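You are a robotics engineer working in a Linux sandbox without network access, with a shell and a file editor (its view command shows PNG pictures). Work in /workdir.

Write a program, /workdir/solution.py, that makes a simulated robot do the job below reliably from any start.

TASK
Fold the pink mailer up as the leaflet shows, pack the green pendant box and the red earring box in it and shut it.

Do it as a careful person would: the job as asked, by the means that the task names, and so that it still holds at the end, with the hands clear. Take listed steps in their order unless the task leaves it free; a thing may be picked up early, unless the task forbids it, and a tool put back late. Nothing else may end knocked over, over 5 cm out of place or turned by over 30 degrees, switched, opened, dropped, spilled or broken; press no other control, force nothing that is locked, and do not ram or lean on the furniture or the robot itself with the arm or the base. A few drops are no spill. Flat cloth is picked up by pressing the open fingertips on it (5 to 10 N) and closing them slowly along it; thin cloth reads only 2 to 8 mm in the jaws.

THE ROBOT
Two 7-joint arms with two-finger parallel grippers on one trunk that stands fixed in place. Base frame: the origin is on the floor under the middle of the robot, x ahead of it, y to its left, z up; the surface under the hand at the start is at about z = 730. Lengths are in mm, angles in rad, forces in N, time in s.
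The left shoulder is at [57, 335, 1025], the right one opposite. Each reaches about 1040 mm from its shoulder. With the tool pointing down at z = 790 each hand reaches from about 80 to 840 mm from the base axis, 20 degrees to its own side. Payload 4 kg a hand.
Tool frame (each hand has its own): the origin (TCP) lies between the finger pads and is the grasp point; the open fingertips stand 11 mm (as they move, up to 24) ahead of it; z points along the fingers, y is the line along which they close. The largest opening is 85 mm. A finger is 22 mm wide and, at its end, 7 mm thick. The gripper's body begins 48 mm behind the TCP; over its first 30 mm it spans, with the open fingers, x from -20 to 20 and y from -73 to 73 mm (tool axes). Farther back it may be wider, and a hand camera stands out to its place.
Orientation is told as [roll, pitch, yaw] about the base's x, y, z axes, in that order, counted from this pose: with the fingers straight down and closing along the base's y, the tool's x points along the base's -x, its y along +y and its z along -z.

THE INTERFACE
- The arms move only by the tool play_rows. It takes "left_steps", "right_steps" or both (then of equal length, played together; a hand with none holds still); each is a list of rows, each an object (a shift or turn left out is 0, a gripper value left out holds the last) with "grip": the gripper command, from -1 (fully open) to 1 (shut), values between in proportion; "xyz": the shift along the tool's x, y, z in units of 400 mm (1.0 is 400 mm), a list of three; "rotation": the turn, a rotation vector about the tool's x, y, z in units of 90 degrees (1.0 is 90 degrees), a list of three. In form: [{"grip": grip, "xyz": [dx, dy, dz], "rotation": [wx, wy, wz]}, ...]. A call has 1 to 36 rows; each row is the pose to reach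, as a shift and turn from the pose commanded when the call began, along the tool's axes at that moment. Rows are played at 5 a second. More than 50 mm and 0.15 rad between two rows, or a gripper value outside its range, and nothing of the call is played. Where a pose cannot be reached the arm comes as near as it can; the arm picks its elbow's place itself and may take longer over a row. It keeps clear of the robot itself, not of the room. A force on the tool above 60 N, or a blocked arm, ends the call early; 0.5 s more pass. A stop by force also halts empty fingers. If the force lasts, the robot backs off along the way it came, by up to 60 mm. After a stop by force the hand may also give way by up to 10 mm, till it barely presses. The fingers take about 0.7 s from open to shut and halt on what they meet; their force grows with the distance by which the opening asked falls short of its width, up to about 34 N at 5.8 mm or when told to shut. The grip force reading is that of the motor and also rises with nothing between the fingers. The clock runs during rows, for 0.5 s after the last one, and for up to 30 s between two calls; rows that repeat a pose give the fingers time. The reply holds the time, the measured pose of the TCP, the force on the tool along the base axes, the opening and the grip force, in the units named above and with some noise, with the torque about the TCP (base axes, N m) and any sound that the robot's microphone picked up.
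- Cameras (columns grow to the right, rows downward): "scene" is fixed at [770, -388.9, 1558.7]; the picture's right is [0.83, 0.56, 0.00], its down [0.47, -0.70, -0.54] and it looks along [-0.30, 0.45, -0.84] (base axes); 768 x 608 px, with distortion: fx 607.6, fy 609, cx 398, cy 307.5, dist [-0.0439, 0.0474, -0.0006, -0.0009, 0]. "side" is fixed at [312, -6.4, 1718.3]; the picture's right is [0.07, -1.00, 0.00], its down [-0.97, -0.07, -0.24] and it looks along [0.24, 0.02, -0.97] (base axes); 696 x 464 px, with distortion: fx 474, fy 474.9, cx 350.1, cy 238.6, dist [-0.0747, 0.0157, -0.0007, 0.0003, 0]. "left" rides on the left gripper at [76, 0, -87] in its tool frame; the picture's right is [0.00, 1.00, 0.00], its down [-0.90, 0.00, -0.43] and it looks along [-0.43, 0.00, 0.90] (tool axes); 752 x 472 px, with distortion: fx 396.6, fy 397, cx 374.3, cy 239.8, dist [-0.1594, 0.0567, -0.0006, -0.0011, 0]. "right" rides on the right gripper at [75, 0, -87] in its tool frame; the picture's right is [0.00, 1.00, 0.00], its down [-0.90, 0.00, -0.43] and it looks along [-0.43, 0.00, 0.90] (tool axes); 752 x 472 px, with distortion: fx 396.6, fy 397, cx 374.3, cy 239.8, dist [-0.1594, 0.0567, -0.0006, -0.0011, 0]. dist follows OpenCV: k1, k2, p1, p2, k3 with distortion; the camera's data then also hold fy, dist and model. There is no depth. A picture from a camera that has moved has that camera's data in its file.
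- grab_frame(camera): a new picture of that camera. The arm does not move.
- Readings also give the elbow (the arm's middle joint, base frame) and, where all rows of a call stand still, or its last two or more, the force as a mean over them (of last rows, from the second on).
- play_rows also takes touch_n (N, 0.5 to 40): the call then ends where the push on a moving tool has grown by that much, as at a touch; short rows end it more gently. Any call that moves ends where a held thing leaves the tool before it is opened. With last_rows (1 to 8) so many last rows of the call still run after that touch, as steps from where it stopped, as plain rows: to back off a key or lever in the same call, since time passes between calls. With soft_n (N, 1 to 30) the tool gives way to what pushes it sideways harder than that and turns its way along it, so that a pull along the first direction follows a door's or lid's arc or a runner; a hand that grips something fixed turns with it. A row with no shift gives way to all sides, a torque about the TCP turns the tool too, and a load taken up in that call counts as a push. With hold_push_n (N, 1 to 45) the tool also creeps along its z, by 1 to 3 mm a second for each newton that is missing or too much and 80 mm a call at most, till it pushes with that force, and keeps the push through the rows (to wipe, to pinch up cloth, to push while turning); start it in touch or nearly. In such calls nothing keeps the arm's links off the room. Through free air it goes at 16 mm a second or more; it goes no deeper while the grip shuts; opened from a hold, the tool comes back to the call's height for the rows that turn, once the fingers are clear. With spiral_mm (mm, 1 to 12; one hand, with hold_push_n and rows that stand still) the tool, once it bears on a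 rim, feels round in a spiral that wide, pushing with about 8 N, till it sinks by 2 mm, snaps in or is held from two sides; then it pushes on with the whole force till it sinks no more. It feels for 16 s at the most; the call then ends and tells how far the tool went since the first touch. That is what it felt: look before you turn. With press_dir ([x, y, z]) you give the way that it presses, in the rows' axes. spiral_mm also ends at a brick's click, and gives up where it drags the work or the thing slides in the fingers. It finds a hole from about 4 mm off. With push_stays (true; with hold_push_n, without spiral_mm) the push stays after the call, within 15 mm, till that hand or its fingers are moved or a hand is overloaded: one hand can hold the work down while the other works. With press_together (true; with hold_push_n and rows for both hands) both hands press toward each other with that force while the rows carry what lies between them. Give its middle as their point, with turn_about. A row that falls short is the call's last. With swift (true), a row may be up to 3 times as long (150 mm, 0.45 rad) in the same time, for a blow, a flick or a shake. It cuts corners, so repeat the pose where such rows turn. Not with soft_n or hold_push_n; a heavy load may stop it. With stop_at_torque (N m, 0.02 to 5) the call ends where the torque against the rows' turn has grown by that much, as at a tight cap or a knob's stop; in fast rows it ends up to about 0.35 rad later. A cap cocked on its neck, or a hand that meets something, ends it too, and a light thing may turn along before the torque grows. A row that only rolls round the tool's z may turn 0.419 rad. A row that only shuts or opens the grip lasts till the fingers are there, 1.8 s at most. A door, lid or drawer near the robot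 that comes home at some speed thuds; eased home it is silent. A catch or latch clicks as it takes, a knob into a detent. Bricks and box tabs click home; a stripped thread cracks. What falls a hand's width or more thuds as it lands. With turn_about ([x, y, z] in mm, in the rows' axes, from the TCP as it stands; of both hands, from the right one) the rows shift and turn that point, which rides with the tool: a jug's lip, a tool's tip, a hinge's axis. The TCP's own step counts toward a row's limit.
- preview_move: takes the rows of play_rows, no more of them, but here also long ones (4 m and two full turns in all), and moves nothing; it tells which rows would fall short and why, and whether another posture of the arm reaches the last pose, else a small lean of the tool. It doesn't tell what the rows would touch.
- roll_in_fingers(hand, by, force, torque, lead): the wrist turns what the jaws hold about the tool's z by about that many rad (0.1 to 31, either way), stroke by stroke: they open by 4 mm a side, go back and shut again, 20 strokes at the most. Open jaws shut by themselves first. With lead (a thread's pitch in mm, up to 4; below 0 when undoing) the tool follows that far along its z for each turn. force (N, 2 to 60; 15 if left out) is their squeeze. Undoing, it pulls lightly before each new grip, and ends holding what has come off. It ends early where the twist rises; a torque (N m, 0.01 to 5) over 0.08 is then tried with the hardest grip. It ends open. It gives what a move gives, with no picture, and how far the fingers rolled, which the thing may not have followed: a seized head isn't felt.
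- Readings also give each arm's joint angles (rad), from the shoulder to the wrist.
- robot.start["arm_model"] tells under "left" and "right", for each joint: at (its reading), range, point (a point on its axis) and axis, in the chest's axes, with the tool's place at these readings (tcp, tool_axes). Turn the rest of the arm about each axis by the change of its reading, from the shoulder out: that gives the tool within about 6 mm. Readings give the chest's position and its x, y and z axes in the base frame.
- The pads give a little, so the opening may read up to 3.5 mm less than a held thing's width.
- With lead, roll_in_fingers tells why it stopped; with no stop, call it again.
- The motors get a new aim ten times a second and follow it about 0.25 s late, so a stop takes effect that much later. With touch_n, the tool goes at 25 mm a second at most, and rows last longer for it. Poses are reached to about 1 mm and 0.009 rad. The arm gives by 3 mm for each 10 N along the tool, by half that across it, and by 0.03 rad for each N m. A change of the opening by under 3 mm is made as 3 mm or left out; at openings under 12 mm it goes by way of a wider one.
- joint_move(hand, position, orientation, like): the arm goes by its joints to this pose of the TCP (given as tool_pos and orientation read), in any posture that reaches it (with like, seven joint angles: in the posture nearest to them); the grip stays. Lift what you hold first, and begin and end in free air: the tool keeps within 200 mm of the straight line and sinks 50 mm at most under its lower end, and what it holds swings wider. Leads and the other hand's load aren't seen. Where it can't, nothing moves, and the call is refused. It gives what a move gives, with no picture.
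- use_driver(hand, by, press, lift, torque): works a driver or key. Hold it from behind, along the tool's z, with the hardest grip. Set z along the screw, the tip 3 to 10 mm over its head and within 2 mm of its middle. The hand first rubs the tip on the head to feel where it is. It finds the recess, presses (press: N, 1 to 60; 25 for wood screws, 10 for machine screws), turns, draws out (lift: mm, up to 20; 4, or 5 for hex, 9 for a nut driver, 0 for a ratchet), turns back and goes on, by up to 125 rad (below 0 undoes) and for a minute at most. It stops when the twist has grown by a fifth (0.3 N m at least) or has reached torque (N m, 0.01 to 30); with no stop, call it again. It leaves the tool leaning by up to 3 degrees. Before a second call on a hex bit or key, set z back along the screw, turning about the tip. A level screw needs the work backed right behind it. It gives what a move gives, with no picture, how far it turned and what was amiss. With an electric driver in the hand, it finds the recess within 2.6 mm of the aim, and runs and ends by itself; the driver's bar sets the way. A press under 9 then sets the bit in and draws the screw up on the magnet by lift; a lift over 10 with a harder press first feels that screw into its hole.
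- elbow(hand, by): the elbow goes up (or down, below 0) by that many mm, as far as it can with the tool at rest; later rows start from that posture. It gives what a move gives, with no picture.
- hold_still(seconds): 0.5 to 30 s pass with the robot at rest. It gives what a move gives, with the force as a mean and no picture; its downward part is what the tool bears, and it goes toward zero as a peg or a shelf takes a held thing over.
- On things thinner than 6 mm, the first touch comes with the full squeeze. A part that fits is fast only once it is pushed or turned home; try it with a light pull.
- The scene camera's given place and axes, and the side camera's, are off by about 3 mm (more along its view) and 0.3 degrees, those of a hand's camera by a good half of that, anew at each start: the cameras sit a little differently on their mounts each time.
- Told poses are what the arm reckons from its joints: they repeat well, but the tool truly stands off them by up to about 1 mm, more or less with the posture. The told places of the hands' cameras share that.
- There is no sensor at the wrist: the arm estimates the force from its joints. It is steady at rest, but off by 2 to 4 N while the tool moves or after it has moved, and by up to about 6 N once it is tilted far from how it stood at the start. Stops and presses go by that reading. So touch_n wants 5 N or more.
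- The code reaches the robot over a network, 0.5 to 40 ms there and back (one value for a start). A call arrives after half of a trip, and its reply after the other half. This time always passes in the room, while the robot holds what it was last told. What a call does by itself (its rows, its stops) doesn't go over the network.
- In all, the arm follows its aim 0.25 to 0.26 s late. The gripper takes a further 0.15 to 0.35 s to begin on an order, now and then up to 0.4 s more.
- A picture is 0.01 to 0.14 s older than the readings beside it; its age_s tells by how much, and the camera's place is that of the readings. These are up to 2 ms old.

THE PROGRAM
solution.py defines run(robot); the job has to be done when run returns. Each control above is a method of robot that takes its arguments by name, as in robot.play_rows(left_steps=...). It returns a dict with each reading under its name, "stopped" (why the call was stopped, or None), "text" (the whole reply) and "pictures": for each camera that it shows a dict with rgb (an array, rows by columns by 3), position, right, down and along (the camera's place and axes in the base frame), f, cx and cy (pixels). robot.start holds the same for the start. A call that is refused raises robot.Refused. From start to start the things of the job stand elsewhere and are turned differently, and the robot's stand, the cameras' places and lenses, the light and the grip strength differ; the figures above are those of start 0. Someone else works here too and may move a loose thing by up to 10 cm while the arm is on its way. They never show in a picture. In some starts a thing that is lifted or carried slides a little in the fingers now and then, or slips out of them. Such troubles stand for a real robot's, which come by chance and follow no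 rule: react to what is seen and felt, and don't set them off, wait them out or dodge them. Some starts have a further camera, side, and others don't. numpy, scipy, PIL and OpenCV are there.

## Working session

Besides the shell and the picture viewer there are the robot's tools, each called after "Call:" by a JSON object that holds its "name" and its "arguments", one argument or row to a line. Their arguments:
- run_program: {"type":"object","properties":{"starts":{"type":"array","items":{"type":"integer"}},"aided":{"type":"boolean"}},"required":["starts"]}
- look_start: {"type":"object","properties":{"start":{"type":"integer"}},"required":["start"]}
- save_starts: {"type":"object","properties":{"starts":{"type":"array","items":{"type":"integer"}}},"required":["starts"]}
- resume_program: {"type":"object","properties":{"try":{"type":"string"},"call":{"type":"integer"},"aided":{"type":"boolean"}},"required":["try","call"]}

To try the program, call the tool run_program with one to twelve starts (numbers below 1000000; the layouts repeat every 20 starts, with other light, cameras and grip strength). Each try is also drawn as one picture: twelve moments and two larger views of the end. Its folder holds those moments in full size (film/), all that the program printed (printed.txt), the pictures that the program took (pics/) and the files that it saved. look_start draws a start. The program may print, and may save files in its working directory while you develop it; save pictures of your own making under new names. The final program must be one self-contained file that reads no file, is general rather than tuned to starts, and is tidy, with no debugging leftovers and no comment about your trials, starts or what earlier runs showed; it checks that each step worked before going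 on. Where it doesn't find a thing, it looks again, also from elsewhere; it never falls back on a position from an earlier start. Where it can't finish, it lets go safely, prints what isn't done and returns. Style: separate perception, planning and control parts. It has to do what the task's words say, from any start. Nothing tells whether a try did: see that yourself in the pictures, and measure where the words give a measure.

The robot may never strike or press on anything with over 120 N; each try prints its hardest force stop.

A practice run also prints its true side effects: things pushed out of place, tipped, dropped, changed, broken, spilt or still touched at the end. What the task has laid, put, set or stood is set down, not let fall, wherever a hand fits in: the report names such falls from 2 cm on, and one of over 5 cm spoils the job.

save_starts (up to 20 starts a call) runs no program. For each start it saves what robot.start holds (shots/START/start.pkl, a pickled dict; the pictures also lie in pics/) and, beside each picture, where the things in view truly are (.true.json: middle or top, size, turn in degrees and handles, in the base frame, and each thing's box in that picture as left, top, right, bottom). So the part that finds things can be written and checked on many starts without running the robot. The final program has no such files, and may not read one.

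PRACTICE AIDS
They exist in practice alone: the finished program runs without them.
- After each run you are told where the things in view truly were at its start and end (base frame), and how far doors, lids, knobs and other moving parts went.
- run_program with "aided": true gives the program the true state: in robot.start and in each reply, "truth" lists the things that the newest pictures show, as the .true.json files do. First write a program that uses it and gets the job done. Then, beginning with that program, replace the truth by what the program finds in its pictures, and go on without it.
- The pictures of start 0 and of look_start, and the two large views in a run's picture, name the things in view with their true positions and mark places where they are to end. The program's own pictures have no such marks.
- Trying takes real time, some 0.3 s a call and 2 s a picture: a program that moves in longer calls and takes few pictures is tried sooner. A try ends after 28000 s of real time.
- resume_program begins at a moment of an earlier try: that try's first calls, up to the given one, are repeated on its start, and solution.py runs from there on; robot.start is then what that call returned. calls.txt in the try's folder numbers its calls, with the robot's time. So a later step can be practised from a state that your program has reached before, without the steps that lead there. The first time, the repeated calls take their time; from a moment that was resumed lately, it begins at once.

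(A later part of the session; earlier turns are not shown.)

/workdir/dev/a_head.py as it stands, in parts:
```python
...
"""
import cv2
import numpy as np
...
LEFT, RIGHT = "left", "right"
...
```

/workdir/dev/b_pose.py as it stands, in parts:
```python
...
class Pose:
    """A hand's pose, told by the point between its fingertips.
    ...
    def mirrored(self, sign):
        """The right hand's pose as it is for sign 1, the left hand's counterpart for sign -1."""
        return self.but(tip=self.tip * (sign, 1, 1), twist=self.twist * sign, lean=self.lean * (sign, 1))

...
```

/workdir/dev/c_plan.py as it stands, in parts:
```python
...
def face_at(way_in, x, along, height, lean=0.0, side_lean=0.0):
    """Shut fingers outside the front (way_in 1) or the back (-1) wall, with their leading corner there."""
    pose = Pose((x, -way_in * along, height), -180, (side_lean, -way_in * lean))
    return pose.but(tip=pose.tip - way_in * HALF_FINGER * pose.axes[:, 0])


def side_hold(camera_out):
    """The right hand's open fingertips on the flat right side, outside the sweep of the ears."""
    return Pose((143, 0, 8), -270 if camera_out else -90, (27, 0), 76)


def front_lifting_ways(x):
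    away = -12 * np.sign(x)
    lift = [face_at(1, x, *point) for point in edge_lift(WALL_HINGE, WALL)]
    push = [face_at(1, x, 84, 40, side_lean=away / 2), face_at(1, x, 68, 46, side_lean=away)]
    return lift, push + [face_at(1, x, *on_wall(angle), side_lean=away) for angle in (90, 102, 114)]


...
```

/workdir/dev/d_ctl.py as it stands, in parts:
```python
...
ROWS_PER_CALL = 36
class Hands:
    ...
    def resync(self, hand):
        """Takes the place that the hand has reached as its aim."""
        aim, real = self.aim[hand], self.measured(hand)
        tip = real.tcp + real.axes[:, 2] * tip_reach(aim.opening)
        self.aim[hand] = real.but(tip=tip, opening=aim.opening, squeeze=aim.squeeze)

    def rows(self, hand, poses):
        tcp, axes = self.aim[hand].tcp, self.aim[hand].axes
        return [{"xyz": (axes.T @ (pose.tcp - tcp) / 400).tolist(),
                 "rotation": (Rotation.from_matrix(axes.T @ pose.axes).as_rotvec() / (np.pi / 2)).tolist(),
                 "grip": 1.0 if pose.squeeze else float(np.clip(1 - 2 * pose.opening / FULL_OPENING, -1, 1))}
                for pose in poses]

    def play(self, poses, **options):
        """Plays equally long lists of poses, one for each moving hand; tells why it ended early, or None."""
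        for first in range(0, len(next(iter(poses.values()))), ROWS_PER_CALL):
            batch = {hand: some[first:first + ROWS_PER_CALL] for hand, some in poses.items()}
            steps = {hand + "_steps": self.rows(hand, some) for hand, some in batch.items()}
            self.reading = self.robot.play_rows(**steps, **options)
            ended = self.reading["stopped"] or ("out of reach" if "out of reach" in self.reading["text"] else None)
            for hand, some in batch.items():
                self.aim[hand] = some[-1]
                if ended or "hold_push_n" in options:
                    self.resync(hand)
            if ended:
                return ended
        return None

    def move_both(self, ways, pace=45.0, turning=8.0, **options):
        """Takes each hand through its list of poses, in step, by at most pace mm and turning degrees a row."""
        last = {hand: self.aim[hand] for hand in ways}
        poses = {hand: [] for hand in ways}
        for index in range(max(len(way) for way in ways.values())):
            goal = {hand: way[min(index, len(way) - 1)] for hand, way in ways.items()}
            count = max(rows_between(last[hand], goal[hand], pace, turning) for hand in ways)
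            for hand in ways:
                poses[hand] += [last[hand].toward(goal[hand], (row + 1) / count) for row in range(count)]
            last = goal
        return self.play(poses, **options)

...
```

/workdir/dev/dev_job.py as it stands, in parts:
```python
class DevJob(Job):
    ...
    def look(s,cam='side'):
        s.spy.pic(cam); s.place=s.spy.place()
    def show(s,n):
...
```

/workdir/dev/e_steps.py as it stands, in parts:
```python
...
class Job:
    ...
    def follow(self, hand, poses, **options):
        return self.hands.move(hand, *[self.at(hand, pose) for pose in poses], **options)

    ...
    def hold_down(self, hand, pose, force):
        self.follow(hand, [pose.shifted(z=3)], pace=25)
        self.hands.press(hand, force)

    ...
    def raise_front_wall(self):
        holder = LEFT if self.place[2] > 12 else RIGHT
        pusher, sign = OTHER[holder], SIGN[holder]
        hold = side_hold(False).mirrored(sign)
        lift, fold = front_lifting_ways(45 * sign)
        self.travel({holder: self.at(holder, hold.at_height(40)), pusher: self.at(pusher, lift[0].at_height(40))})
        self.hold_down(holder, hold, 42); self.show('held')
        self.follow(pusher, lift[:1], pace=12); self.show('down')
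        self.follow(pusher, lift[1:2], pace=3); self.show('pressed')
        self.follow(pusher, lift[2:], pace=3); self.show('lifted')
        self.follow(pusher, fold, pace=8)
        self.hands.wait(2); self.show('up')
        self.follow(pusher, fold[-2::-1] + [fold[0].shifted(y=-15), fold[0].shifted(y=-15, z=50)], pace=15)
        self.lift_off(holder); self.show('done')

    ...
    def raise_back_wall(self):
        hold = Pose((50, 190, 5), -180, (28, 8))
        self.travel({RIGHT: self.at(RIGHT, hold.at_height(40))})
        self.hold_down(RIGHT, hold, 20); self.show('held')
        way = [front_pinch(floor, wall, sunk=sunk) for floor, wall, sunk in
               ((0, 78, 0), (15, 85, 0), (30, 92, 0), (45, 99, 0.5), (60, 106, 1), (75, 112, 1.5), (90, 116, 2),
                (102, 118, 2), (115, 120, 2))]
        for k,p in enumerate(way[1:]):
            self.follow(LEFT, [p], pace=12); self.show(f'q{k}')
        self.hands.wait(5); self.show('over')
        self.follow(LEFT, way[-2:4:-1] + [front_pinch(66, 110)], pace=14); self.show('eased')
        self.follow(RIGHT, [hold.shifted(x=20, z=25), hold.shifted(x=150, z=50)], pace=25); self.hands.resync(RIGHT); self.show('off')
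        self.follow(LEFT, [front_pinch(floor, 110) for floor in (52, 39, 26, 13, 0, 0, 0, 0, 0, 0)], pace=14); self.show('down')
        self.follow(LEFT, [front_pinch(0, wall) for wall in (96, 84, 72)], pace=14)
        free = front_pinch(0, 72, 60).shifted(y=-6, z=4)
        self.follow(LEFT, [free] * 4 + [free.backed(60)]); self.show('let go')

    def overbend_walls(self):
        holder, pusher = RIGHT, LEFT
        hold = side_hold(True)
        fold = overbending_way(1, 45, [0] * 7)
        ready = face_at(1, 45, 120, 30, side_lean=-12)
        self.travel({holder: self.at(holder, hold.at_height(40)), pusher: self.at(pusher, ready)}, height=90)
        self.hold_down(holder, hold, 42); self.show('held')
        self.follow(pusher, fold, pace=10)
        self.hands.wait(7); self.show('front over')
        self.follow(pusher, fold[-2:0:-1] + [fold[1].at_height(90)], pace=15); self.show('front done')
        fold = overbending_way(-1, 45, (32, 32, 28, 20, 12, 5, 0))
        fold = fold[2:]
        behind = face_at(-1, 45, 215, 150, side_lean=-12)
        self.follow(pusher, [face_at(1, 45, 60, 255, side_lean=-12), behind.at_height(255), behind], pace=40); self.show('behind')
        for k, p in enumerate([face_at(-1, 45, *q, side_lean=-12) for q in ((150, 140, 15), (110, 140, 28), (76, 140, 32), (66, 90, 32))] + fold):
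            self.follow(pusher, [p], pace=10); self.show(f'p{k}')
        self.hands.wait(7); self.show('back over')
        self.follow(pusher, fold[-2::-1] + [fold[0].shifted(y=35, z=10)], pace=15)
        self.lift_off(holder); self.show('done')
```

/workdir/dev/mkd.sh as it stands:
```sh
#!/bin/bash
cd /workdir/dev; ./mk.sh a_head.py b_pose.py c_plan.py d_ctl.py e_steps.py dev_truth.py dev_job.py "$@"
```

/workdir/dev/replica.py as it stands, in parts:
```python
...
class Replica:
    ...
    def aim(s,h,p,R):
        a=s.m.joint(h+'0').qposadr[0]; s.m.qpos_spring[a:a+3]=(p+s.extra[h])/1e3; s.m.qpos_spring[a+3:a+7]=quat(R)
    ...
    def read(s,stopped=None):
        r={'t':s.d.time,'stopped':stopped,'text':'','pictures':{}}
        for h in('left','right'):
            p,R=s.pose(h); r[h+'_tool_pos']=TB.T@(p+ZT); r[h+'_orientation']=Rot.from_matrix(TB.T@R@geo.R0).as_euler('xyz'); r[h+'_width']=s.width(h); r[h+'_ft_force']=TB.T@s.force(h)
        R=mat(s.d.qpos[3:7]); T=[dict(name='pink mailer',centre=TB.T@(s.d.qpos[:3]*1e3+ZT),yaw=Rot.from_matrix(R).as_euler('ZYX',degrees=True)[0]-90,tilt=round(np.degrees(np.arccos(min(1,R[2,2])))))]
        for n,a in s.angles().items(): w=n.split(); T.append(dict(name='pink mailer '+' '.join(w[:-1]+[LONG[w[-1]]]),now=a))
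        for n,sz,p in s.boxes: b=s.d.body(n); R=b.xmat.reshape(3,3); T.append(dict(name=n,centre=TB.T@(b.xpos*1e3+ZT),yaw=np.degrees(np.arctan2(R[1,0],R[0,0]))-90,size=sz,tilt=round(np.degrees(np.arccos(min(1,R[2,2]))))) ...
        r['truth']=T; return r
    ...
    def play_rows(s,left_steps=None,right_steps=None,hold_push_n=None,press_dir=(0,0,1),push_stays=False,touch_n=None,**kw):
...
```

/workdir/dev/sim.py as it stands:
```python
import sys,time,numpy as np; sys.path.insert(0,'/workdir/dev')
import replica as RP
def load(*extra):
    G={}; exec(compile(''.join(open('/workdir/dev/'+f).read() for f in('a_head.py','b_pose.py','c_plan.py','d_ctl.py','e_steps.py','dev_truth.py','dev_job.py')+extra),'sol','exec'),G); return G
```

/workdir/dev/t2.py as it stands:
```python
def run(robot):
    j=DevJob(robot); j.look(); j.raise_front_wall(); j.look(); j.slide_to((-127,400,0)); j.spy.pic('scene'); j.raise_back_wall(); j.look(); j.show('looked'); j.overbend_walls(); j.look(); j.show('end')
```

Call:
{"name": "run_program", "arguments": {
  "starts": [18],
  "aided": true
}}

```text
start 18: the program crashed; ended at 10 s after 5 calls; force stops 0; side effects: order mailer right roll is still touched; picture: runs/014_start18/film.png
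truly, at the start (base frame, mm): pink mailer middle [426.0, 125.0, 731.0], turned -84.0 degrees; green pendant box middle [702.0, -121.0, 740.0], turned -113.0 degrees; pink mailer inside top [430.0, 125.0, 733.0], turned -84.0 degrees; red earring box middle [562.0, -76.0, 741.0], turned -82.0 degrees; pink mailer left back ear middle [500.0, 237.0, 731.0], turned to 0.0 degrees (shut 90.0, open 0.0); pink mailer back wall middle [512.0, 134.0, 731.0], turned to -0.0 degrees (shut 90.0, open 0.0); pink mailer left lid wing middle [586.0, 238.0, 731.0], turned to 0.0 degrees (shut 90.0, open 0.0); pink mailer left outer wall middle [414.0, 240.0, 731.0], turned to -0.0 degrees (shut 90.0, open 0.0); pink mailer left wall top middle [410.0, 276.0, 731.0], turned to 0.0 degrees (shut 90.0, open 0.0); pink mailer lid middle [596.0, 143.0, 731.0], turned to -0.0 degrees (shut 90.0, open 0.0); pink mailer left inner wall middle [406.0, 311.0, 731.0], turned to 0.0 degrees (shut 90.0, open 0.0); folded teal t-shirt middle [515.0, -252.0, 760.0], turned -89.0 degrees; pink mailer left front ear middle [330.0, 219.0, 731.0], turned to -0.0 degrees (shut 90.0, open 0.0); pink mailer right back ear middle [521.0, 31.0, 731.0], turned to 0.0 degrees (shut 90.0, open 0.0); pink mailer tuck flap middle [677.0, 151.0, 731.0], turned to -0.0 degrees (shut 90.0, open 0.0); pink mailer front wall middle [340.0, 116.0, 731.0], turned to 0.0 degrees (shut 90.0, open 0.0)
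truly, at the end (base frame, mm): pink mailer middle [426.0, 125.0, 732.0], turned -84.0 degrees; green pendant box middle [702.0, -121.0, 740.0], turned -113.0 degrees; pink mailer inside top [430.0, 126.0, 733.0], turned -84.0 degrees; red earring box middle [562.0, -76.0, 741.0], turned -82.0 degrees; pink mailer right wall top middle [442.0, -26.0, 731.0], turned to 0.4 degrees (shut 90.0, open 0.0); pink mailer right outer wall middle [438.0, 10.0, 731.0], turned to -0.2 degrees (shut 90.0, open 0.0); pink mailer right inner wall middle [445.0, -61.0, 732.0], turned to 0.0 degrees (shut 90.0, open 0.0); pink mailer front wall middle [340.0, 116.0, 732.0], turned to 0.0 degrees (shut 90.0, open 0.0); pink mailer right back ear middle [521.0, 31.0, 732.0], turned to -0.0 degrees (shut 90.0, open 0.0); pink mailer right front ear middle [352.0, 13.0, 732.0], turned to -0.0 degrees (shut 90.0, open 0.0); pink mailer left front ear middle [331.0, 220.0, 732.0], turned to 0.0 degrees (shut 90.0, open 0.0); pink mailer back wall middle [512.0, 134.0, 732.0], turned to -0.1 degrees (shut 90.0, open 0.0); pink mailer right lid wing middle [606.0, 47.0, 732.0], turned to -0.0 degrees (shut 90.0, open 0.0); pink mailer left outer wall middle [414.0, 241.0, 732.0], turned to -0.0 degrees (shut 90.0, open 0.0); pink mailer lid middle [596.0, 143.0, 732.0], turned to 0.0 degrees (shut 90.0, open 0.0); folded teal t-shirt middle [523.0, -248.0, 740.0], turned -91.0 degrees
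truly, parts that move: pink mailer left back ear turns from 90 (shut) to 0 (open) degrees: 0 at the start, 0 to 0 on the way, 0 at the end; pink mailer back wall turns from 90 (shut) to 0 (open) degrees: -0 at the start, -0.1 to -0 on the way, -0.1 at the end; pink mailer left lid wing turns from 90 (shut) to 0 (open) degrees: 0 at the start, 0 to 0 on the way, 0 at the end; pink mailer left outer wall turns from 90 (shut) to 0 (open) degrees: -0 at the start, -0 to -0 on the way, -0 at the end; pink mailer left wall top turns from 90 (shut) to 0 (open) degrees: 0 at the start, 0 to 0 on the way, 0 at the end; pink mailer lid turns from 90 (shut) to 0 (open) degrees: -0 at the start, -0 to -0 on the way, 0 at the end; pink mailer left inner wall turns from 90 (shut) to 0 (open) degrees: 0 at the start, 0 to 0 on the way, 0 at the end; pink mailer left front ear turns from 90 (shut) to 0 (open) degrees: -0 at the start, -0 to -0 on the way, 0 at the end
Traceback (most recent call last):
  File "solution.py", line 409, in run
    j=DevJob(robot); j.look(); j.raise_front_wall(); j.look(); j.slide_to((-127,400,0)); j.spy.pic('scene'); j.raise_back_wall(); j.look(); j.show('looked'); j.overbend_walls(); j.look(); j.show('end')
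                               ~~~~~~~~~~~~~~~~~~^^
  File "solution.py", line 298, in raise_front_wall
    self.hold_down(holder, hold, 42); self.show('held')
                                      ~~~~~~~~~^^^^^^^^
  File "solution.py", line 401, in show
    if s.rep: s.frames.append((n,s.spy.r.snap()))
                                 ~~~~~~~~~~~~^^
Refused: no such method
```

Call:
{"name": "run_program", "arguments": {
  "starts": [18],
  "aided": true
}}

```text
start 18: the program ran to its end; ended at 119 s after 54 calls; force stops 0; side effects: none; picture: runs/015_start18/film.png
truly, at the start (base frame, mm): pink mailer middle [426.0, 125.0, 731.0], turned -84.0 degrees; green pendant box middle [702.0, -121.0, 740.0], turned -113.0 degrees; pink mailer inside top [430.0, 125.0, 733.0], turned -84.0 degrees; red earring box middle [562.0, -76.0, 741.0], turned -82.0 degrees; pink mailer left back ear middle [500.0, 237.0, 731.0], turned to 0.0 degrees (shut 90.0, open 0.0); pink mailer back wall middle [512.0, 134.0, 731.0], turned to -0.0 degrees (shut 90.0, open 0.0); pink mailer left lid wing middle [586.0, 238.0, 731.0], turned to 0.0 degrees (shut 90.0, open 0.0); pink mailer left outer wall middle [414.0, 240.0, 731.0], turned to -0.0 degrees (shut 90.0, open 0.0); pink mailer left wall top middle [410.0, 276.0, 731.0], turned to 0.0 degrees (shut 90.0, open 0.0); pink mailer lid middle [596.0, 143.0, 731.0], turned to -0.0 degrees (shut 90.0, open 0.0); pink mailer left inner wall middle [406.0, 311.0, 731.0], turned to 0.0 degrees (shut 90.0, open 0.0); folded teal t-shirt middle [515.0, -252.0, 760.0], turned -89.0 degrees; pink mailer left front ear middle [330.0, 219.0, 731.0], turned to -0.0 degrees (shut 90.0, open 0.0); pink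 mailer right back ear middle [521.0, 31.0, 731.0], turned to 0.0 degrees (shut 90.0, open 0.0); pink mailer tuck flap middle [677.0, 151.0, 731.0], turned to -0.0 degrees (shut 90.0, open 0.0); pink mailer front wall middle [340.0, 116.0, 731.0], turned to 0.0 degrees (shut 90.0, open 0.0)
truly, at the end (base frame, mm): pink mailer middle [432.0, 129.0, 732.0], turned -87.0 degrees; green pendant box middle [702.0, -121.0, 740.0], turned -113.0 degrees; pink mailer inside top [436.0, 130.0, 733.0], turned -87.0 degrees; red earring box middle [562.0, -76.0, 741.0], turned -82.0 degrees; pink mailer right wall top middle [440.0, -22.0, 732.0], turned to -0.0 degrees (shut 90.0, open 0.0); pink mailer right outer wall middle [438.0, 14.0, 732.0], turned to -0.0 degrees (shut 90.0, open 0.0); pink mailer right inner wall middle [442.0, -57.0, 732.0], turned to 0.6 degrees (shut 90.0, open 0.0); pink mailer back wall middle [519.0, 134.0, 732.0], turned to -0.0 degrees (shut 90.0, open 0.0); pink mailer right front ear middle [353.0, 21.0, 735.0], turned to -0.0 degrees (shut 90.0, open 0.0); pink mailer right back ear middle [523.0, 30.0, 732.0], turned to 0.5 degrees (shut 90.0, open 0.0); pink mailer lid middle [603.0, 138.0, 732.0], turned to 0.0 degrees (shut 90.0, open 0.0); pink mailer right lid wing middle [608.0, 43.0, 732.0], turned to 0.5 degrees (shut 90.0, open 0.0); pink mailer tuck flap middle [684.0, 143.0, 732.0], turned to 0.1 degrees (shut 90.0, open 0.0); pink mailer left back ear middle [512.0, 237.0, 732.0], turned to 0.0 degrees (shut 90.0, open 0.0); pink mailer left lid wing middle [598.0, 234.0, 732.0], turned to 0.0 degrees (shut 90.0, open 0.0); pink mailer front wall middle [346.0, 125.0, 735.0], turned to 5.9 degrees (shut 90.0, open 0.0)
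truly, parts that move: pink mailer left back ear turns from 90 (shut) to 0 (open) degrees: 0 at the start, 0 to 0 on the way, 0 at the end; pink mailer back wall turns from 90 (shut) to 0 (open) degrees: -0 at the start, -0.1 to -0 on the way, -0 at the end; pink mailer left lid wing turns from 90 (shut) to 0 (open) degrees: 0 at the start, 0 to 0 on the way, 0 at the end; pink mailer left outer wall turns from 90 (shut) to 0 (open) degrees: -0 at the start, -0 to 0.1 on the way, 0 at the end; pink mailer left wall top turns from 90 (shut) to 0 (open) degrees: 0 at the start, -0.1 to 0 on the way, -0 at the end; pink mailer lid turns from 90 (shut) to 0 (open) degrees: -0 at the start, -0 to 0.1 on the way, 0 at the end; pink mailer left inner wall turns from 90 (shut) to 0 (open) degrees: 0 at the start, -0.1 to 0 on the way, -0 at the end; pink mailer left front ear turns from 90 (shut) to 0 (open) degrees: -0 at the start, -0 to -0 on the way, -0 at the end
t36 L[-30,-61,35|2,-0,-0] R[260,100,170|1,-1,0] front=6 |-127 432 4 
held #19 t42 L[-30,-61,35|1,0,0] R[47,192,4|6,-4,20] front=6 |-130 434 4 
q0 #20 t43 L[-29,-53,63|3,0,-1] R[46,192,4|5,-4,20] front=6 |-130 434 4 
q1 #21 t45 L[-30,-38,89|0,1,-1] R[46,192,4|5,-4,20] front=6 |-130 434 4 
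q2 #22 t46 L[-30,-17,111|2,2,-1] R[46,192,4|5,-4,20] front=6 |-130 434 4 
q3 #23 t47 L[-29,9,127|0,2,-2] R[46,192,4|5,-4,20] front=6 |-130 434 4 
q4 #24 t48 L[-29,39,135|0,1,-0] R[46,192,4|5,-4,20] front=6 |-130 434 4 
q5 #25 t49 L[-30,69,137|0,2,-1] R[46,192,4|5,-4,20] front=6 |-130 434 4 
q6 #26 t50 L[-29,92,135|-1,4,-1] R[46,192,4|5,-4,20] front=6? |-130 434 4 
q7 #27 t51 L[-30,115,126|0,4,1] R[46,192,4|5,-4,20] front=6? |-130 434 4 
over #28 t57 L[-30,115,126|0,4,1] R[46,193,4|5,-4,20] front=6? |-130 434 4 
eased #29 t60 L[-30,22,131|2,2,-0] R[46,193,4|4,-3,20] front=6 |-130 434 4 
off #30 t62 L[-30,22,130|2,2,-1] R[199,187,43|-2,2,-0] front=6 |-127 431 3 
down #31 t66 L[-29,-42,33|1,2,-1] R[199,188,43|-1,2,0] front=6 |-127 431 3 
let go #33 t70 L[-30,-88,95|2,2,0] R[199,188,43|-1,0,2] front=6 |-127 431 3 
looked #34 t70 L[-36,-117,95|3,2,0] R[207,146,43|-1,0,2] front=6 |-127 431 3 
held #37 t78 L[45,-132,31|0,2,-1] R[143,1,7|13,-3,42] front=6 |-127 431 3 
front over #39 t90 L[45,-24,30|1,0,-2] R[143,1,7|12,-2,40] front=6 |-128 432 3 
front done #40 t92 L[45,-80,90|3,0,-1] R[143,1,7|11,-2,40] front=6 |-128 432 3 
behind #41 t96 L[46,226,150|2,2,-1] R[142,1,7|11,-2,39] front=6 |-128 432 3 
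p0 #42 t98 L[46,161,137|-0,3,-2] R[142,1,7|11,-2,40] front=6 |-128 432 3 
p1 #43 t100 L[46,120,135|2,3,-0] R[142,1,7|11,-2,40] front=6 |-128 432 3 
p2 #44 t101 L[47,86,134|2,3,1] R[142,1,7|11,-2,40] front=6 |-128 432 3 
p3 #45 t103 L[46,75,84|2,3,-2] R[142,1,7|11,-2,40] front=6 |-128 432 3 
p4 #46 t104 L[46,66,46|2,3,-1] R[142,1,7|11,-2,39] front=6 |-128 432 3 
p5 #47 t105 L[46,53,46|1,2,-0] R[142,1,7|11,-2,39] front=6 |-128 432 3 
p6 #48 t106 L[45,41,43|2,2,-1] R[142,1,7|11,-2,39] front=6 |-128 432 3 
p7 #49 t107 L[46,31,37|3,2,-1] R[142,1,7|11,-2,39] front=6 |-128 432 3 
p8 #50 t108 L[45,25,30|2,0,-1] R[142,1,7|11,-2,40] front=6 |-128 432 3 
back over #51 t116 L[45,24,30|3,0,-1] R[142,1,7|10,-2,40] front=6 |-128 432 3 
  #53 play_rows: stopped in row 2 (right hand): the held thing left the tool; the commanded pose is now the measured  
done #53 t119 L[46,101,55|1,3,-1] R[139,-0,11|1,1,-0] front=6 |-129 432 3 
end #54 t119 L[48,100,55|1,3,-1] R[141,-1,11|1,1,-0] front=6 |-129 432 3
```

View /workdir/runs/015_start18/film.png

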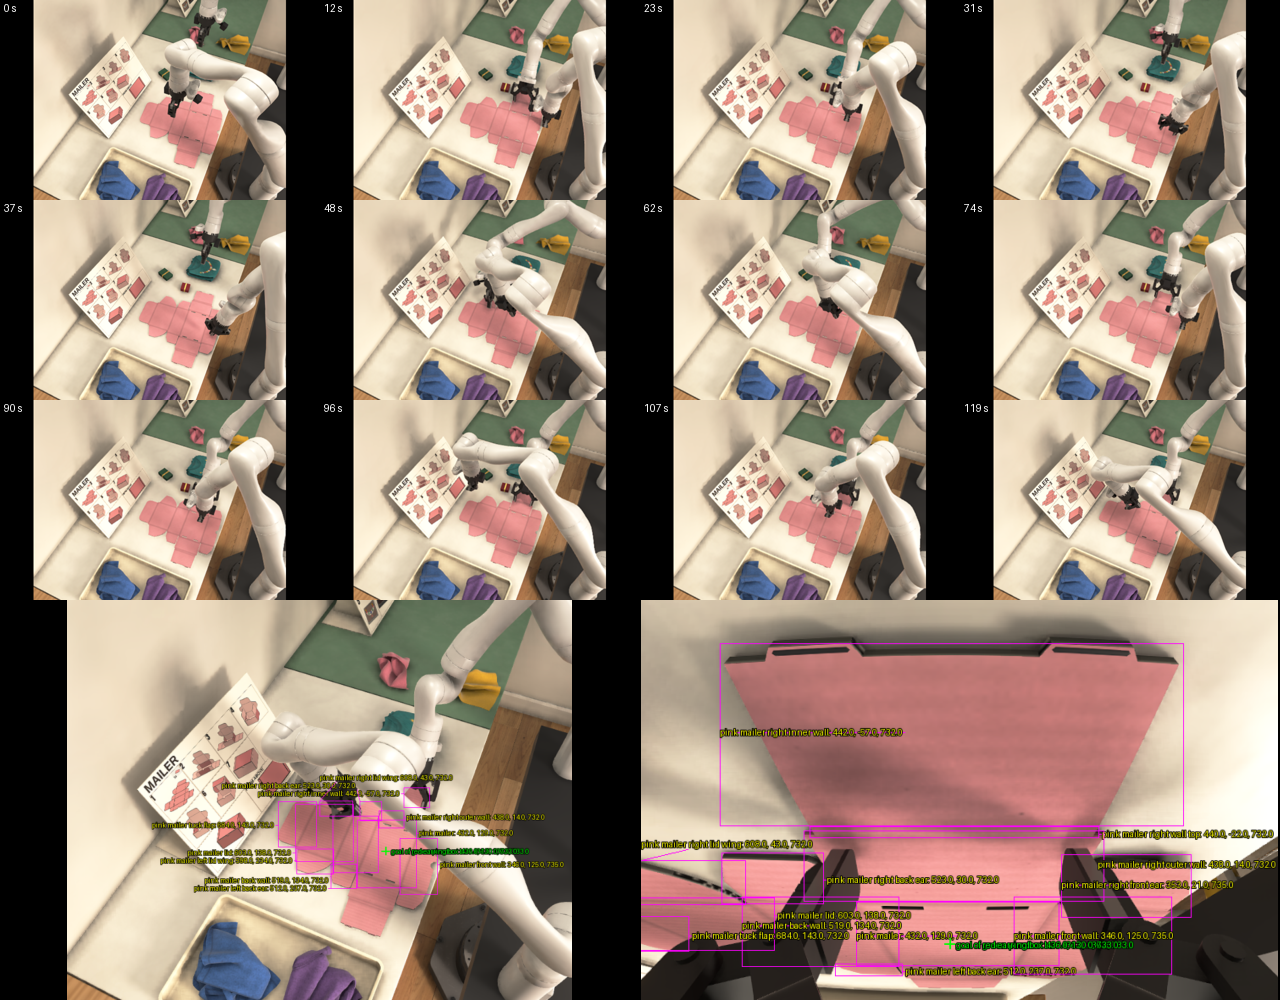

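```bash
cd /workdir; head -20 runs/015_start18/printed.txt; cat runs/015_start18/calls.txt | head -20 | cut -c1-200; cat dev/e6.py; cat dev/t1.py
```

```text
held #4 t10 L[45,-136,40|-0,1,-0] R[142,2,6|10,-5,40]  |-125 426 6 
down #5 t12 L[45,-136,0|1,-1,-0] R[141,1,7|13,-6,43]  |-125 426 6 
pressed #6 t14 L[44,-128,-0|0,-7,2] R[141,2,7|12,-5,42]  |-126 428 5 
lifted #7 t17 L[45,-113,34|0,1,-0] R[139,2,6|7,-5,40] front=6 |-127 432 4 
up #9 t23 L[45,-46,48|2,1,-2] R[139,2,6|7,-6,40] front=6 |-127 432 4 
  #11 play_rows: stopped in row 2 (right hand): the held thing left the tool; the commanded pose is now the measured  
done #11 t27 L[45,-109,90|2,0,-2] R[137,0,11|0,0,1] front=6 |-127 432 4 
pinched #14 t34 L[-30,-61,35|1,0,-1] R[264,50,170|0,-1,0] front=6 |-127 432 4 
slid #15 t36 L[-30,-61,35|2,-0,-0] R[260,100,170|1,-1,0] front=6 |-127 432 4 
held #19 t42 L[-30,-61,35|1,0,0] R[47,192,4|6,-4,20] front=6 |-130 434 4 
q0 #20 t43 L[-29,-53,63|3,0,-1] R[46,192,4|5,-4,20] front=6 |-130 434 4 
q1 #21 t45 L[-30,-38,89|0,1,-1] R[46,192,4|5,-4,20] front=6 |-130 434 4 
q2 #22 t46 L[-30,-17,111|2,2,-1] R[46,192,4|5,-4,20] front=6 |-130 434 4 
q3 #23 t47 L[-29,9,127|0,2,-2] R[46,192,4|5,-4,20] front=6 |-130 434 4 
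q4 #24 t48 L[-29,39,135|0,1,-0] R[46,192,4|5,-4,20] front=6 |-130 434 4 
q5 #25 t49 L[-30,69,137|0,2,-1] R[46,192,4|5,-4,20] front=6 |-130 434 4 
q6 #26 t50 L[-29,92,135|-1,4,-1] R[46,192,4|5,-4,20] front=6? |-130 434 4 
q7 #27 t51 L[-30,115,126|0,4,1] R[46,192,4|5,-4,20] front=6? |-130 434 4 
over #28 t57 L[-30,115,126|0,4,1] R[46,193,4|5,-4,20] front=6? |-130 434 4 
eased #29 t60 L[-30,22,131|2,2,-0] R[46,193,4|4,-3,20] front=6 |-130 434 4 
1 0.1 s grab_frame
2 6.2 s play_rows
3 7.1 s play_rows
4 9.8 s play_rows
5 11.6 s play_rows
6 13.9 s play_rows
7 17.4 s play_rows
8 20.4 s play_rows
9 22.9 s hold_still
10 26.2 s play_rows
11 27.2 s play_rows
12 27.2 s grab_frame
13 31.3 s play_rows
14 34.4 s play_rows
15 36.5 s play_rows
16 36.6 s grab_frame
17 39.2 s play_rows
18 40.2 s play_rows
19 42.3 s play_rows
20 43.4 s play_rows
def run(robot):
    b=Bot(robot); b.pic('side')
    m=b.truth['pink mailer']; c=V(*m['centre']); c[2]=730; M=Rz(m['yaw'])
    W=lambda x,y,z: c+M@V(x,y,z)
    B=M@Rz(90)
    def tip(P,R,off=(0,0,24),g=1): return (P-R@V(*off),R,g)
    R=B@Rz(90)@R0; off=(-11,0,24)
    def pt(x,z): return tip(W(x,0,z),R,off)
    r=b.go('right',pt(225,60),pt(225,10)); print(r['text'])
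    def prev(h,p,R):
        p0,Rr=b.cmd[h]
        rows=[dict(xyz=list(map(float,Rr.T@(q-p0)/400)),rotation=list(map(float,Rot.from_matrix(Rr.T@Q).as_rotvec()/(np.pi/2)))) for q,Q,g in b.seg((p0,Rr,1),(p,R,1),n=30)]
        return robot.preview_move(**{h+'_steps':rows})['text']
    print(prev('right',*pt(45,30)[:2]))
def run(robot):
    r=Spy(robot); h=Hands(r); r.pic('side'); pl=r.place(); print(r.line(),h.aim[RIGHT].twist,h.aim[LEFT].twist)
    P=lambda x,y,z: put(pl,Pose((x,y,z),0,(35,0)))
    def show(n): print(n,np.round(h.force(RIGHT),1),r.line())
    h.move(RIGHT,h.aim[RIGHT].shifted(z=60),P(130,-80,100),P(115,-30,100),P(115,-35,16)); r.pic('side'); show('ready')
    for x,y in((115,-65),(108,-80),(98,-92),(88,-98)):
        h.move(RIGHT,P(x,y,16),pace=8); show((x,y))
    h.wait(8); show('held')
    h.move(RIGHT,P(105,-75,16),P(115,-35,16),pace=12); show('released')
    h.move(RIGHT,P(75,-35,40),pace=12)
    for y,z in((-70,40),(-90,32),(-98,24)):
        h.move(RIGHT,P(75,y,z),pace=8); show((y,z))
    h.move(RIGHT,P(75,-70,50),P(75,-35,50),pace=12); show('released')
    h.move(RIGHT,P(75,-70,40),P(75,-90,32),P(75,-98,24),pace=12); h.wait(10); show('held')
    h.move(RIGHT,P(75,-70,50),P(75,-35,50),pace=12); show('released')
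```

```bash
cd /workdir/dev; python - <<'E'
import re
s=open('c_plan.py').read()
s=s.replace('''    away = -12 * np.sign(x)
''','''    away = -12 * np.sign(x)
''')
open('c_plan.py','w').write(s)
s=open('e_steps.py').read()
s=s.replace('''        hold = side_hold(False).mirrored(sign)
        lift, fold = front_lifting_ways(45 * sign)''','''        hold = Pose((38, 32, 5), -180, (32, 6)).mirrored(sign)
        lift, fold = front_lifting_ways(26 * sign)''')
s=s.replace("self.hold_down(holder, hold, 42); self.show('held')\n        self.follow(pusher, lift[:1], pace=12); self.show('down')","self.hold_down(holder, hold, 42)\n        self.follow(pusher, lift[:1], pace=12)")
s=s.replace('''        for k,p in enumerate(way[1:]):
            self.follow(LEFT, [p], pace=12); self.show(f'q{k}')
''','''        self.follow(LEFT, way[1:], pace=12)
''')
s=s.replace('''        for k, p in enumerate([face_at(-1, 45, *q, side_lean=-12) for q in ((150, 140, 15), (110, 140, 28), (76, 140, 32), (66, 90, 32))] + fold):
            self.follow(pusher, [p], pace=10); self.show(f'p{k}')
''','''        self.follow(pusher, [face_at(-1, 45, *q, side_lean=-12) for q in ((150, 140, 15), (110, 140, 28), (76, 140, 32), (66, 90, 32))], pace=10); self.show('in')
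        self.follow(pusher, fold, pace=10)
''')
open('e_steps.py','w').write(s)
s=open('d_ctl.py').read()
a=s.index('    def play('); b=s.index('    def move_both')
s=s[:a]+'''    def play(self, poses, **options):
        """Plays equally long lists of poses, one for each moving hand; tells why it ended early, or None."""
        first, count = 0, len(next(iter(poses.values())))
        while first < count:
            batch = {hand: some[first:first + ROWS_PER_CALL] for hand, some in poses.items()}
            steps = {hand + "_steps": self.rows(hand, some) for hand, some in batch.items()}
            self.reading = self.robot.play_rows(**steps, **options)
            ended = self.reading["stopped"] or ("out of reach" if "out of reach" in self.reading["text"] else None)
            for hand, some in batch.items():
                self.aim[hand] = some[-1]
                if ended or "hold_push_n" in options:
                    self.resync(hand)
            if not ended:
                first += ROWS_PER_CALL
            elif "left the tool" in ended and not any(some[-1].squeeze for some in batch.values()):
                row = re.search(r"row (\\d+)", ended)
                rest = {hand: some[first + (int(row[1]) - 1 if row else 0):] for hand, some in poses.items()}
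                return self.move_both(rest, **options)
            else:
                return ended
        return None

'''+s[b:]
open('d_ctl.py','w').write(s)
s=open('a_head.py').read().replace('import cv2','import re\n\nimport cv2'); open('a_head.py','w').write(s)
E
cat > s1.py <<'E'
from sim import *
G=load()
for pl in((-125,426,6),(-48,323,20),(-21,558,43),(-122,476,-44),(-283,495,-7),(-264,361,-21)):
    r=RP.Replica(pl); j=G['DevJob'](r); j.look(); j.quiet=('done',); j.raise_front_wall()
E
python s1.py; ./mkd.sh t2.py
```

```text
done front=64 |-125 427 6 R.pad>floor:48.2 L.pad>table:7.3 L.pad>front:16.9  !!{'hands': 28.33}
done front=64 |-48 324 20 R.pad>table:3.4 R.pad>front:16.8  !!{'r plate': 0.0, 'l j4': 0.05, 'hands': 32.57}
done front=64 |-21 558 43 R.pad>table:7.3 R.pad>front:21.4  !!{'hands': 32.57}
done front=64 |-122 476 -44 L.pad>table:7.3 L.pad>front:21.4  !!{'hands': 33.29}
done front=64 |-283 496 -7 L.pad>table:7.3 L.pad>front:18.5  !!{'hands': 33.29}
done front=64 |-264 362 -21 L.pad>table:3.4 L.pad>front:16.8  !!{'l j4': 0.0, 'l ik': 102.99, 'hands': 33.29}
ok
```

Call:
{"name": "run_program", "arguments": {
  "starts": [18],
  "aided": true
}}

```text
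start 18: the program ran to its end; ended at 107 s after 41 calls; force stops 0; side effects: none; picture: runs/016_start18/film.png
truly, at the start (base frame, mm): pink mailer middle [426.0, 125.0, 731.0], turned -84.0 degrees; green pendant box middle [702.0, -121.0, 740.0], turned -113.0 degrees; pink mailer inside top [430.0, 125.0, 733.0], turned -84.0 degrees; red earring box middle [562.0, -76.0, 741.0], turned -82.0 degrees; pink mailer left back ear middle [500.0, 237.0, 731.0], turned to 0.0 degrees (shut 90.0, open 0.0); pink mailer back wall middle [512.0, 134.0, 731.0], turned to -0.0 degrees (shut 90.0, open 0.0); pink mailer left lid wing middle [586.0, 238.0, 731.0], turned to 0.0 degrees (shut 90.0, open 0.0); pink mailer left outer wall middle [414.0, 240.0, 731.0], turned to -0.0 degrees (shut 90.0, open 0.0); pink mailer left wall top middle [410.0, 276.0, 731.0], turned to 0.0 degrees (shut 90.0, open 0.0); pink mailer lid middle [596.0, 143.0, 731.0], turned to -0.0 degrees (shut 90.0, open 0.0); pink mailer left inner wall middle [406.0, 311.0, 731.0], turned to 0.0 degrees (shut 90.0, open 0.0); folded teal t-shirt middle [515.0, -252.0, 760.0], turned -89.0 degrees; pink mailer left front ear middle [330.0, 219.0, 731.0], turned to -0.0 degrees (shut 90.0, open 0.0); pink mailer right back ear middle [521.0, 31.0, 731.0], turned to 0.0 degrees (shut 90.0, open 0.0); pink mailer tuck flap middle [677.0, 151.0, 731.0], turned to -0.0 degrees (shut 90.0, open 0.0); pink mailer front wall middle [340.0, 116.0, 731.0], turned to 0.0 degrees (shut 90.0, open 0.0)
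truly, at the end (base frame, mm): pink mailer middle [427.0, 133.0, 732.0], turned -85.0 degrees; green pendant box middle [702.0, -121.0, 740.0], turned -113.0 degrees; pink mailer inside top [431.0, 134.0, 733.0], turned -85.0 degrees; red earring box middle [562.0, -76.0, 741.0], turned -82.0 degrees; pink mailer right wall top middle [439.0, -18.0, 731.0], turned to -0.0 degrees (shut 90.0, open 0.0); pink mailer right outer wall middle [436.0, 18.0, 732.0], turned to -0.0 degrees (shut 90.0, open 0.0); pink mailer right inner wall middle [442.0, -53.0, 732.0], turned to 0.3 degrees (shut 90.0, open 0.0); pink mailer back wall middle [513.0, 140.0, 732.0], turned to -0.0 degrees (shut 90.0, open 0.0); pink mailer right back ear middle [520.0, 37.0, 732.0], turned to 0.1 degrees (shut 90.0, open 0.0); pink mailer lid middle [598.0, 147.0, 732.0], turned to 0.0 degrees (shut 90.0, open 0.0); pink mailer right front ear middle [350.0, 23.0, 732.0], turned to 0.0 degrees (shut 90.0, open 0.0); pink mailer right lid wing middle [605.0, 51.0, 732.0], turned to 0.0 degrees (shut 90.0, open 0.0); pink mailer left back ear middle [503.0, 244.0, 732.0], turned to 0.0 degrees (shut 90.0, open 0.0); pink mailer tuck flap middle [678.0, 154.0, 732.0], turned to 0.1 degrees (shut 90.0, open 0.0); pink mailer left lid wing middle [590.0, 243.0, 732.0], turned to 0.1 degrees (shut 90.0, open 0.0); pink mailer front wall middle [341.0, 127.0, 732.0], turned to 0.0 degrees (shut 90.0, open 0.0)
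truly, parts that move: pink mailer left back ear turns from 90 (shut) to 0 (open) degrees: 0 at the start, 0 to 0 on the way, 0 at the end; pink mailer back wall turns from 90 (shut) to 0 (open) degrees: -0 at the start, -0.1 to 0.1 on the way, -0 at the end; pink mailer left lid wing turns from 90 (shut) to 0 (open) degrees: 0 at the start, 0 to 0.1 on the way, 0.1 at the end; pink mailer left outer wall turns from 90 (shut) to 0 (open) degrees: -0 at the start, -0 to 0.2 on the way, 0 at the end; pink mailer left wall top turns from 90 (shut) to 0 (open) degrees: 0 at the start, 0 to 0 on the way, -0 at the end; pink mailer lid turns from 90 (shut) to 0 (open) degrees: -0 at the start, -0.1 to -0 on the way, 0 at the end; pink mailer left inner wall turns from 90 (shut) to 0 (open) degrees: 0 at the start, 0 to 0 on the way, -0 at the end; pink mailer left front ear turns from 90 (shut) to 0 (open) degrees: -0 at the start, -0 to -0 on the way, 0 at the end
pressed #6 t13 L[25,-128,0|2,-6,3] R[33,36,4|12,-5,38]  |-130 428 6 
lifted #7 t16 L[26,-113,34|2,1,-1] R[31,37,4|11,-4,39]  |-131 429 6 
up #9 t22 L[26,-45,48|3,-0,0] R[31,37,4|10,-4,39]  |-132 429 6 
done #11 t25 L[26,-110,90|2,1,-0] R[29,32,6|-1,1,2]  |-133 426 6 
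pinched #14 t32 L[-30,-60,34|1,-1,0] R[273,46,169|0,-1,1]  |-133 426 6 
slid #15 t34 L[-30,-61,34|0,0,-1] R[260,100,169|0,-1,1]  |-133 426 6 
held #19 t40 L[-30,-61,34|-0,1,-1] R[47,191,5|6,-3,19]  |-134 427 6 
over #21 t51 L[-31,115,126|1,1,-0] R[47,192,5|6,-3,19]  |-134 427 6 
eased #22 t53 L[-31,21,132|1,2,0] R[47,192,5|6,-3,19]  |-134 428 6 
off #23 t55 L[-31,21,131|0,2,0] R[198,187,44|-0,-1,1]  |-132 426 5 
down #24 t59 L[-30,-43,32|2,3,0] R[198,188,44|0,-2,1]  |-132 426 5 
let go #26 t63 L[-29,-89,95|1,-1,-0] R[198,187,44|1,-1,1]  |-132 426 5 
looked #27 t63 L[-34,-113,95|1,-1,-0] R[217,143,44|1,-1,1]  |-132 426 5 
held #30 t70 L[45,-132,30|1,1,-1] R[142,0,7|9,-6,41]  |-132 426 5 
front over #32 t81 L[45,-24,30|1,1,-0] R[142,1,7|9,-6,41]  |-132 426 5 
front done #33 t83 L[45,-80,90|-0,1,-1] R[142,1,7|9,-6,41]  |-132 426 5 
behind #34 t88 L[45,226,150|2,2,0] R[142,1,7|8,-6,41]  |-132 426 5 
in #35 t93 L[45,75,84|1,3,-2] R[142,1,7|8,-6,41]  |-133 427 5 
back over #37 t103 L[45,24,29|1,2,-0] R[142,1,7|8,-5,41]  |-133 427 5 
  #39 play_rows: stopped in row 2 (right hand): the held thing left the tool; the commanded pose is now the measured  
done #40 t107 L[45,100,56|2,3,-0] R[141,-0,29|-0,0,-2]  |-133 427 5 
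end #41 t107 L[46,99,56|2,3,-0] R[142,-1,29|-0,0,-2]  |-133 427 5
```

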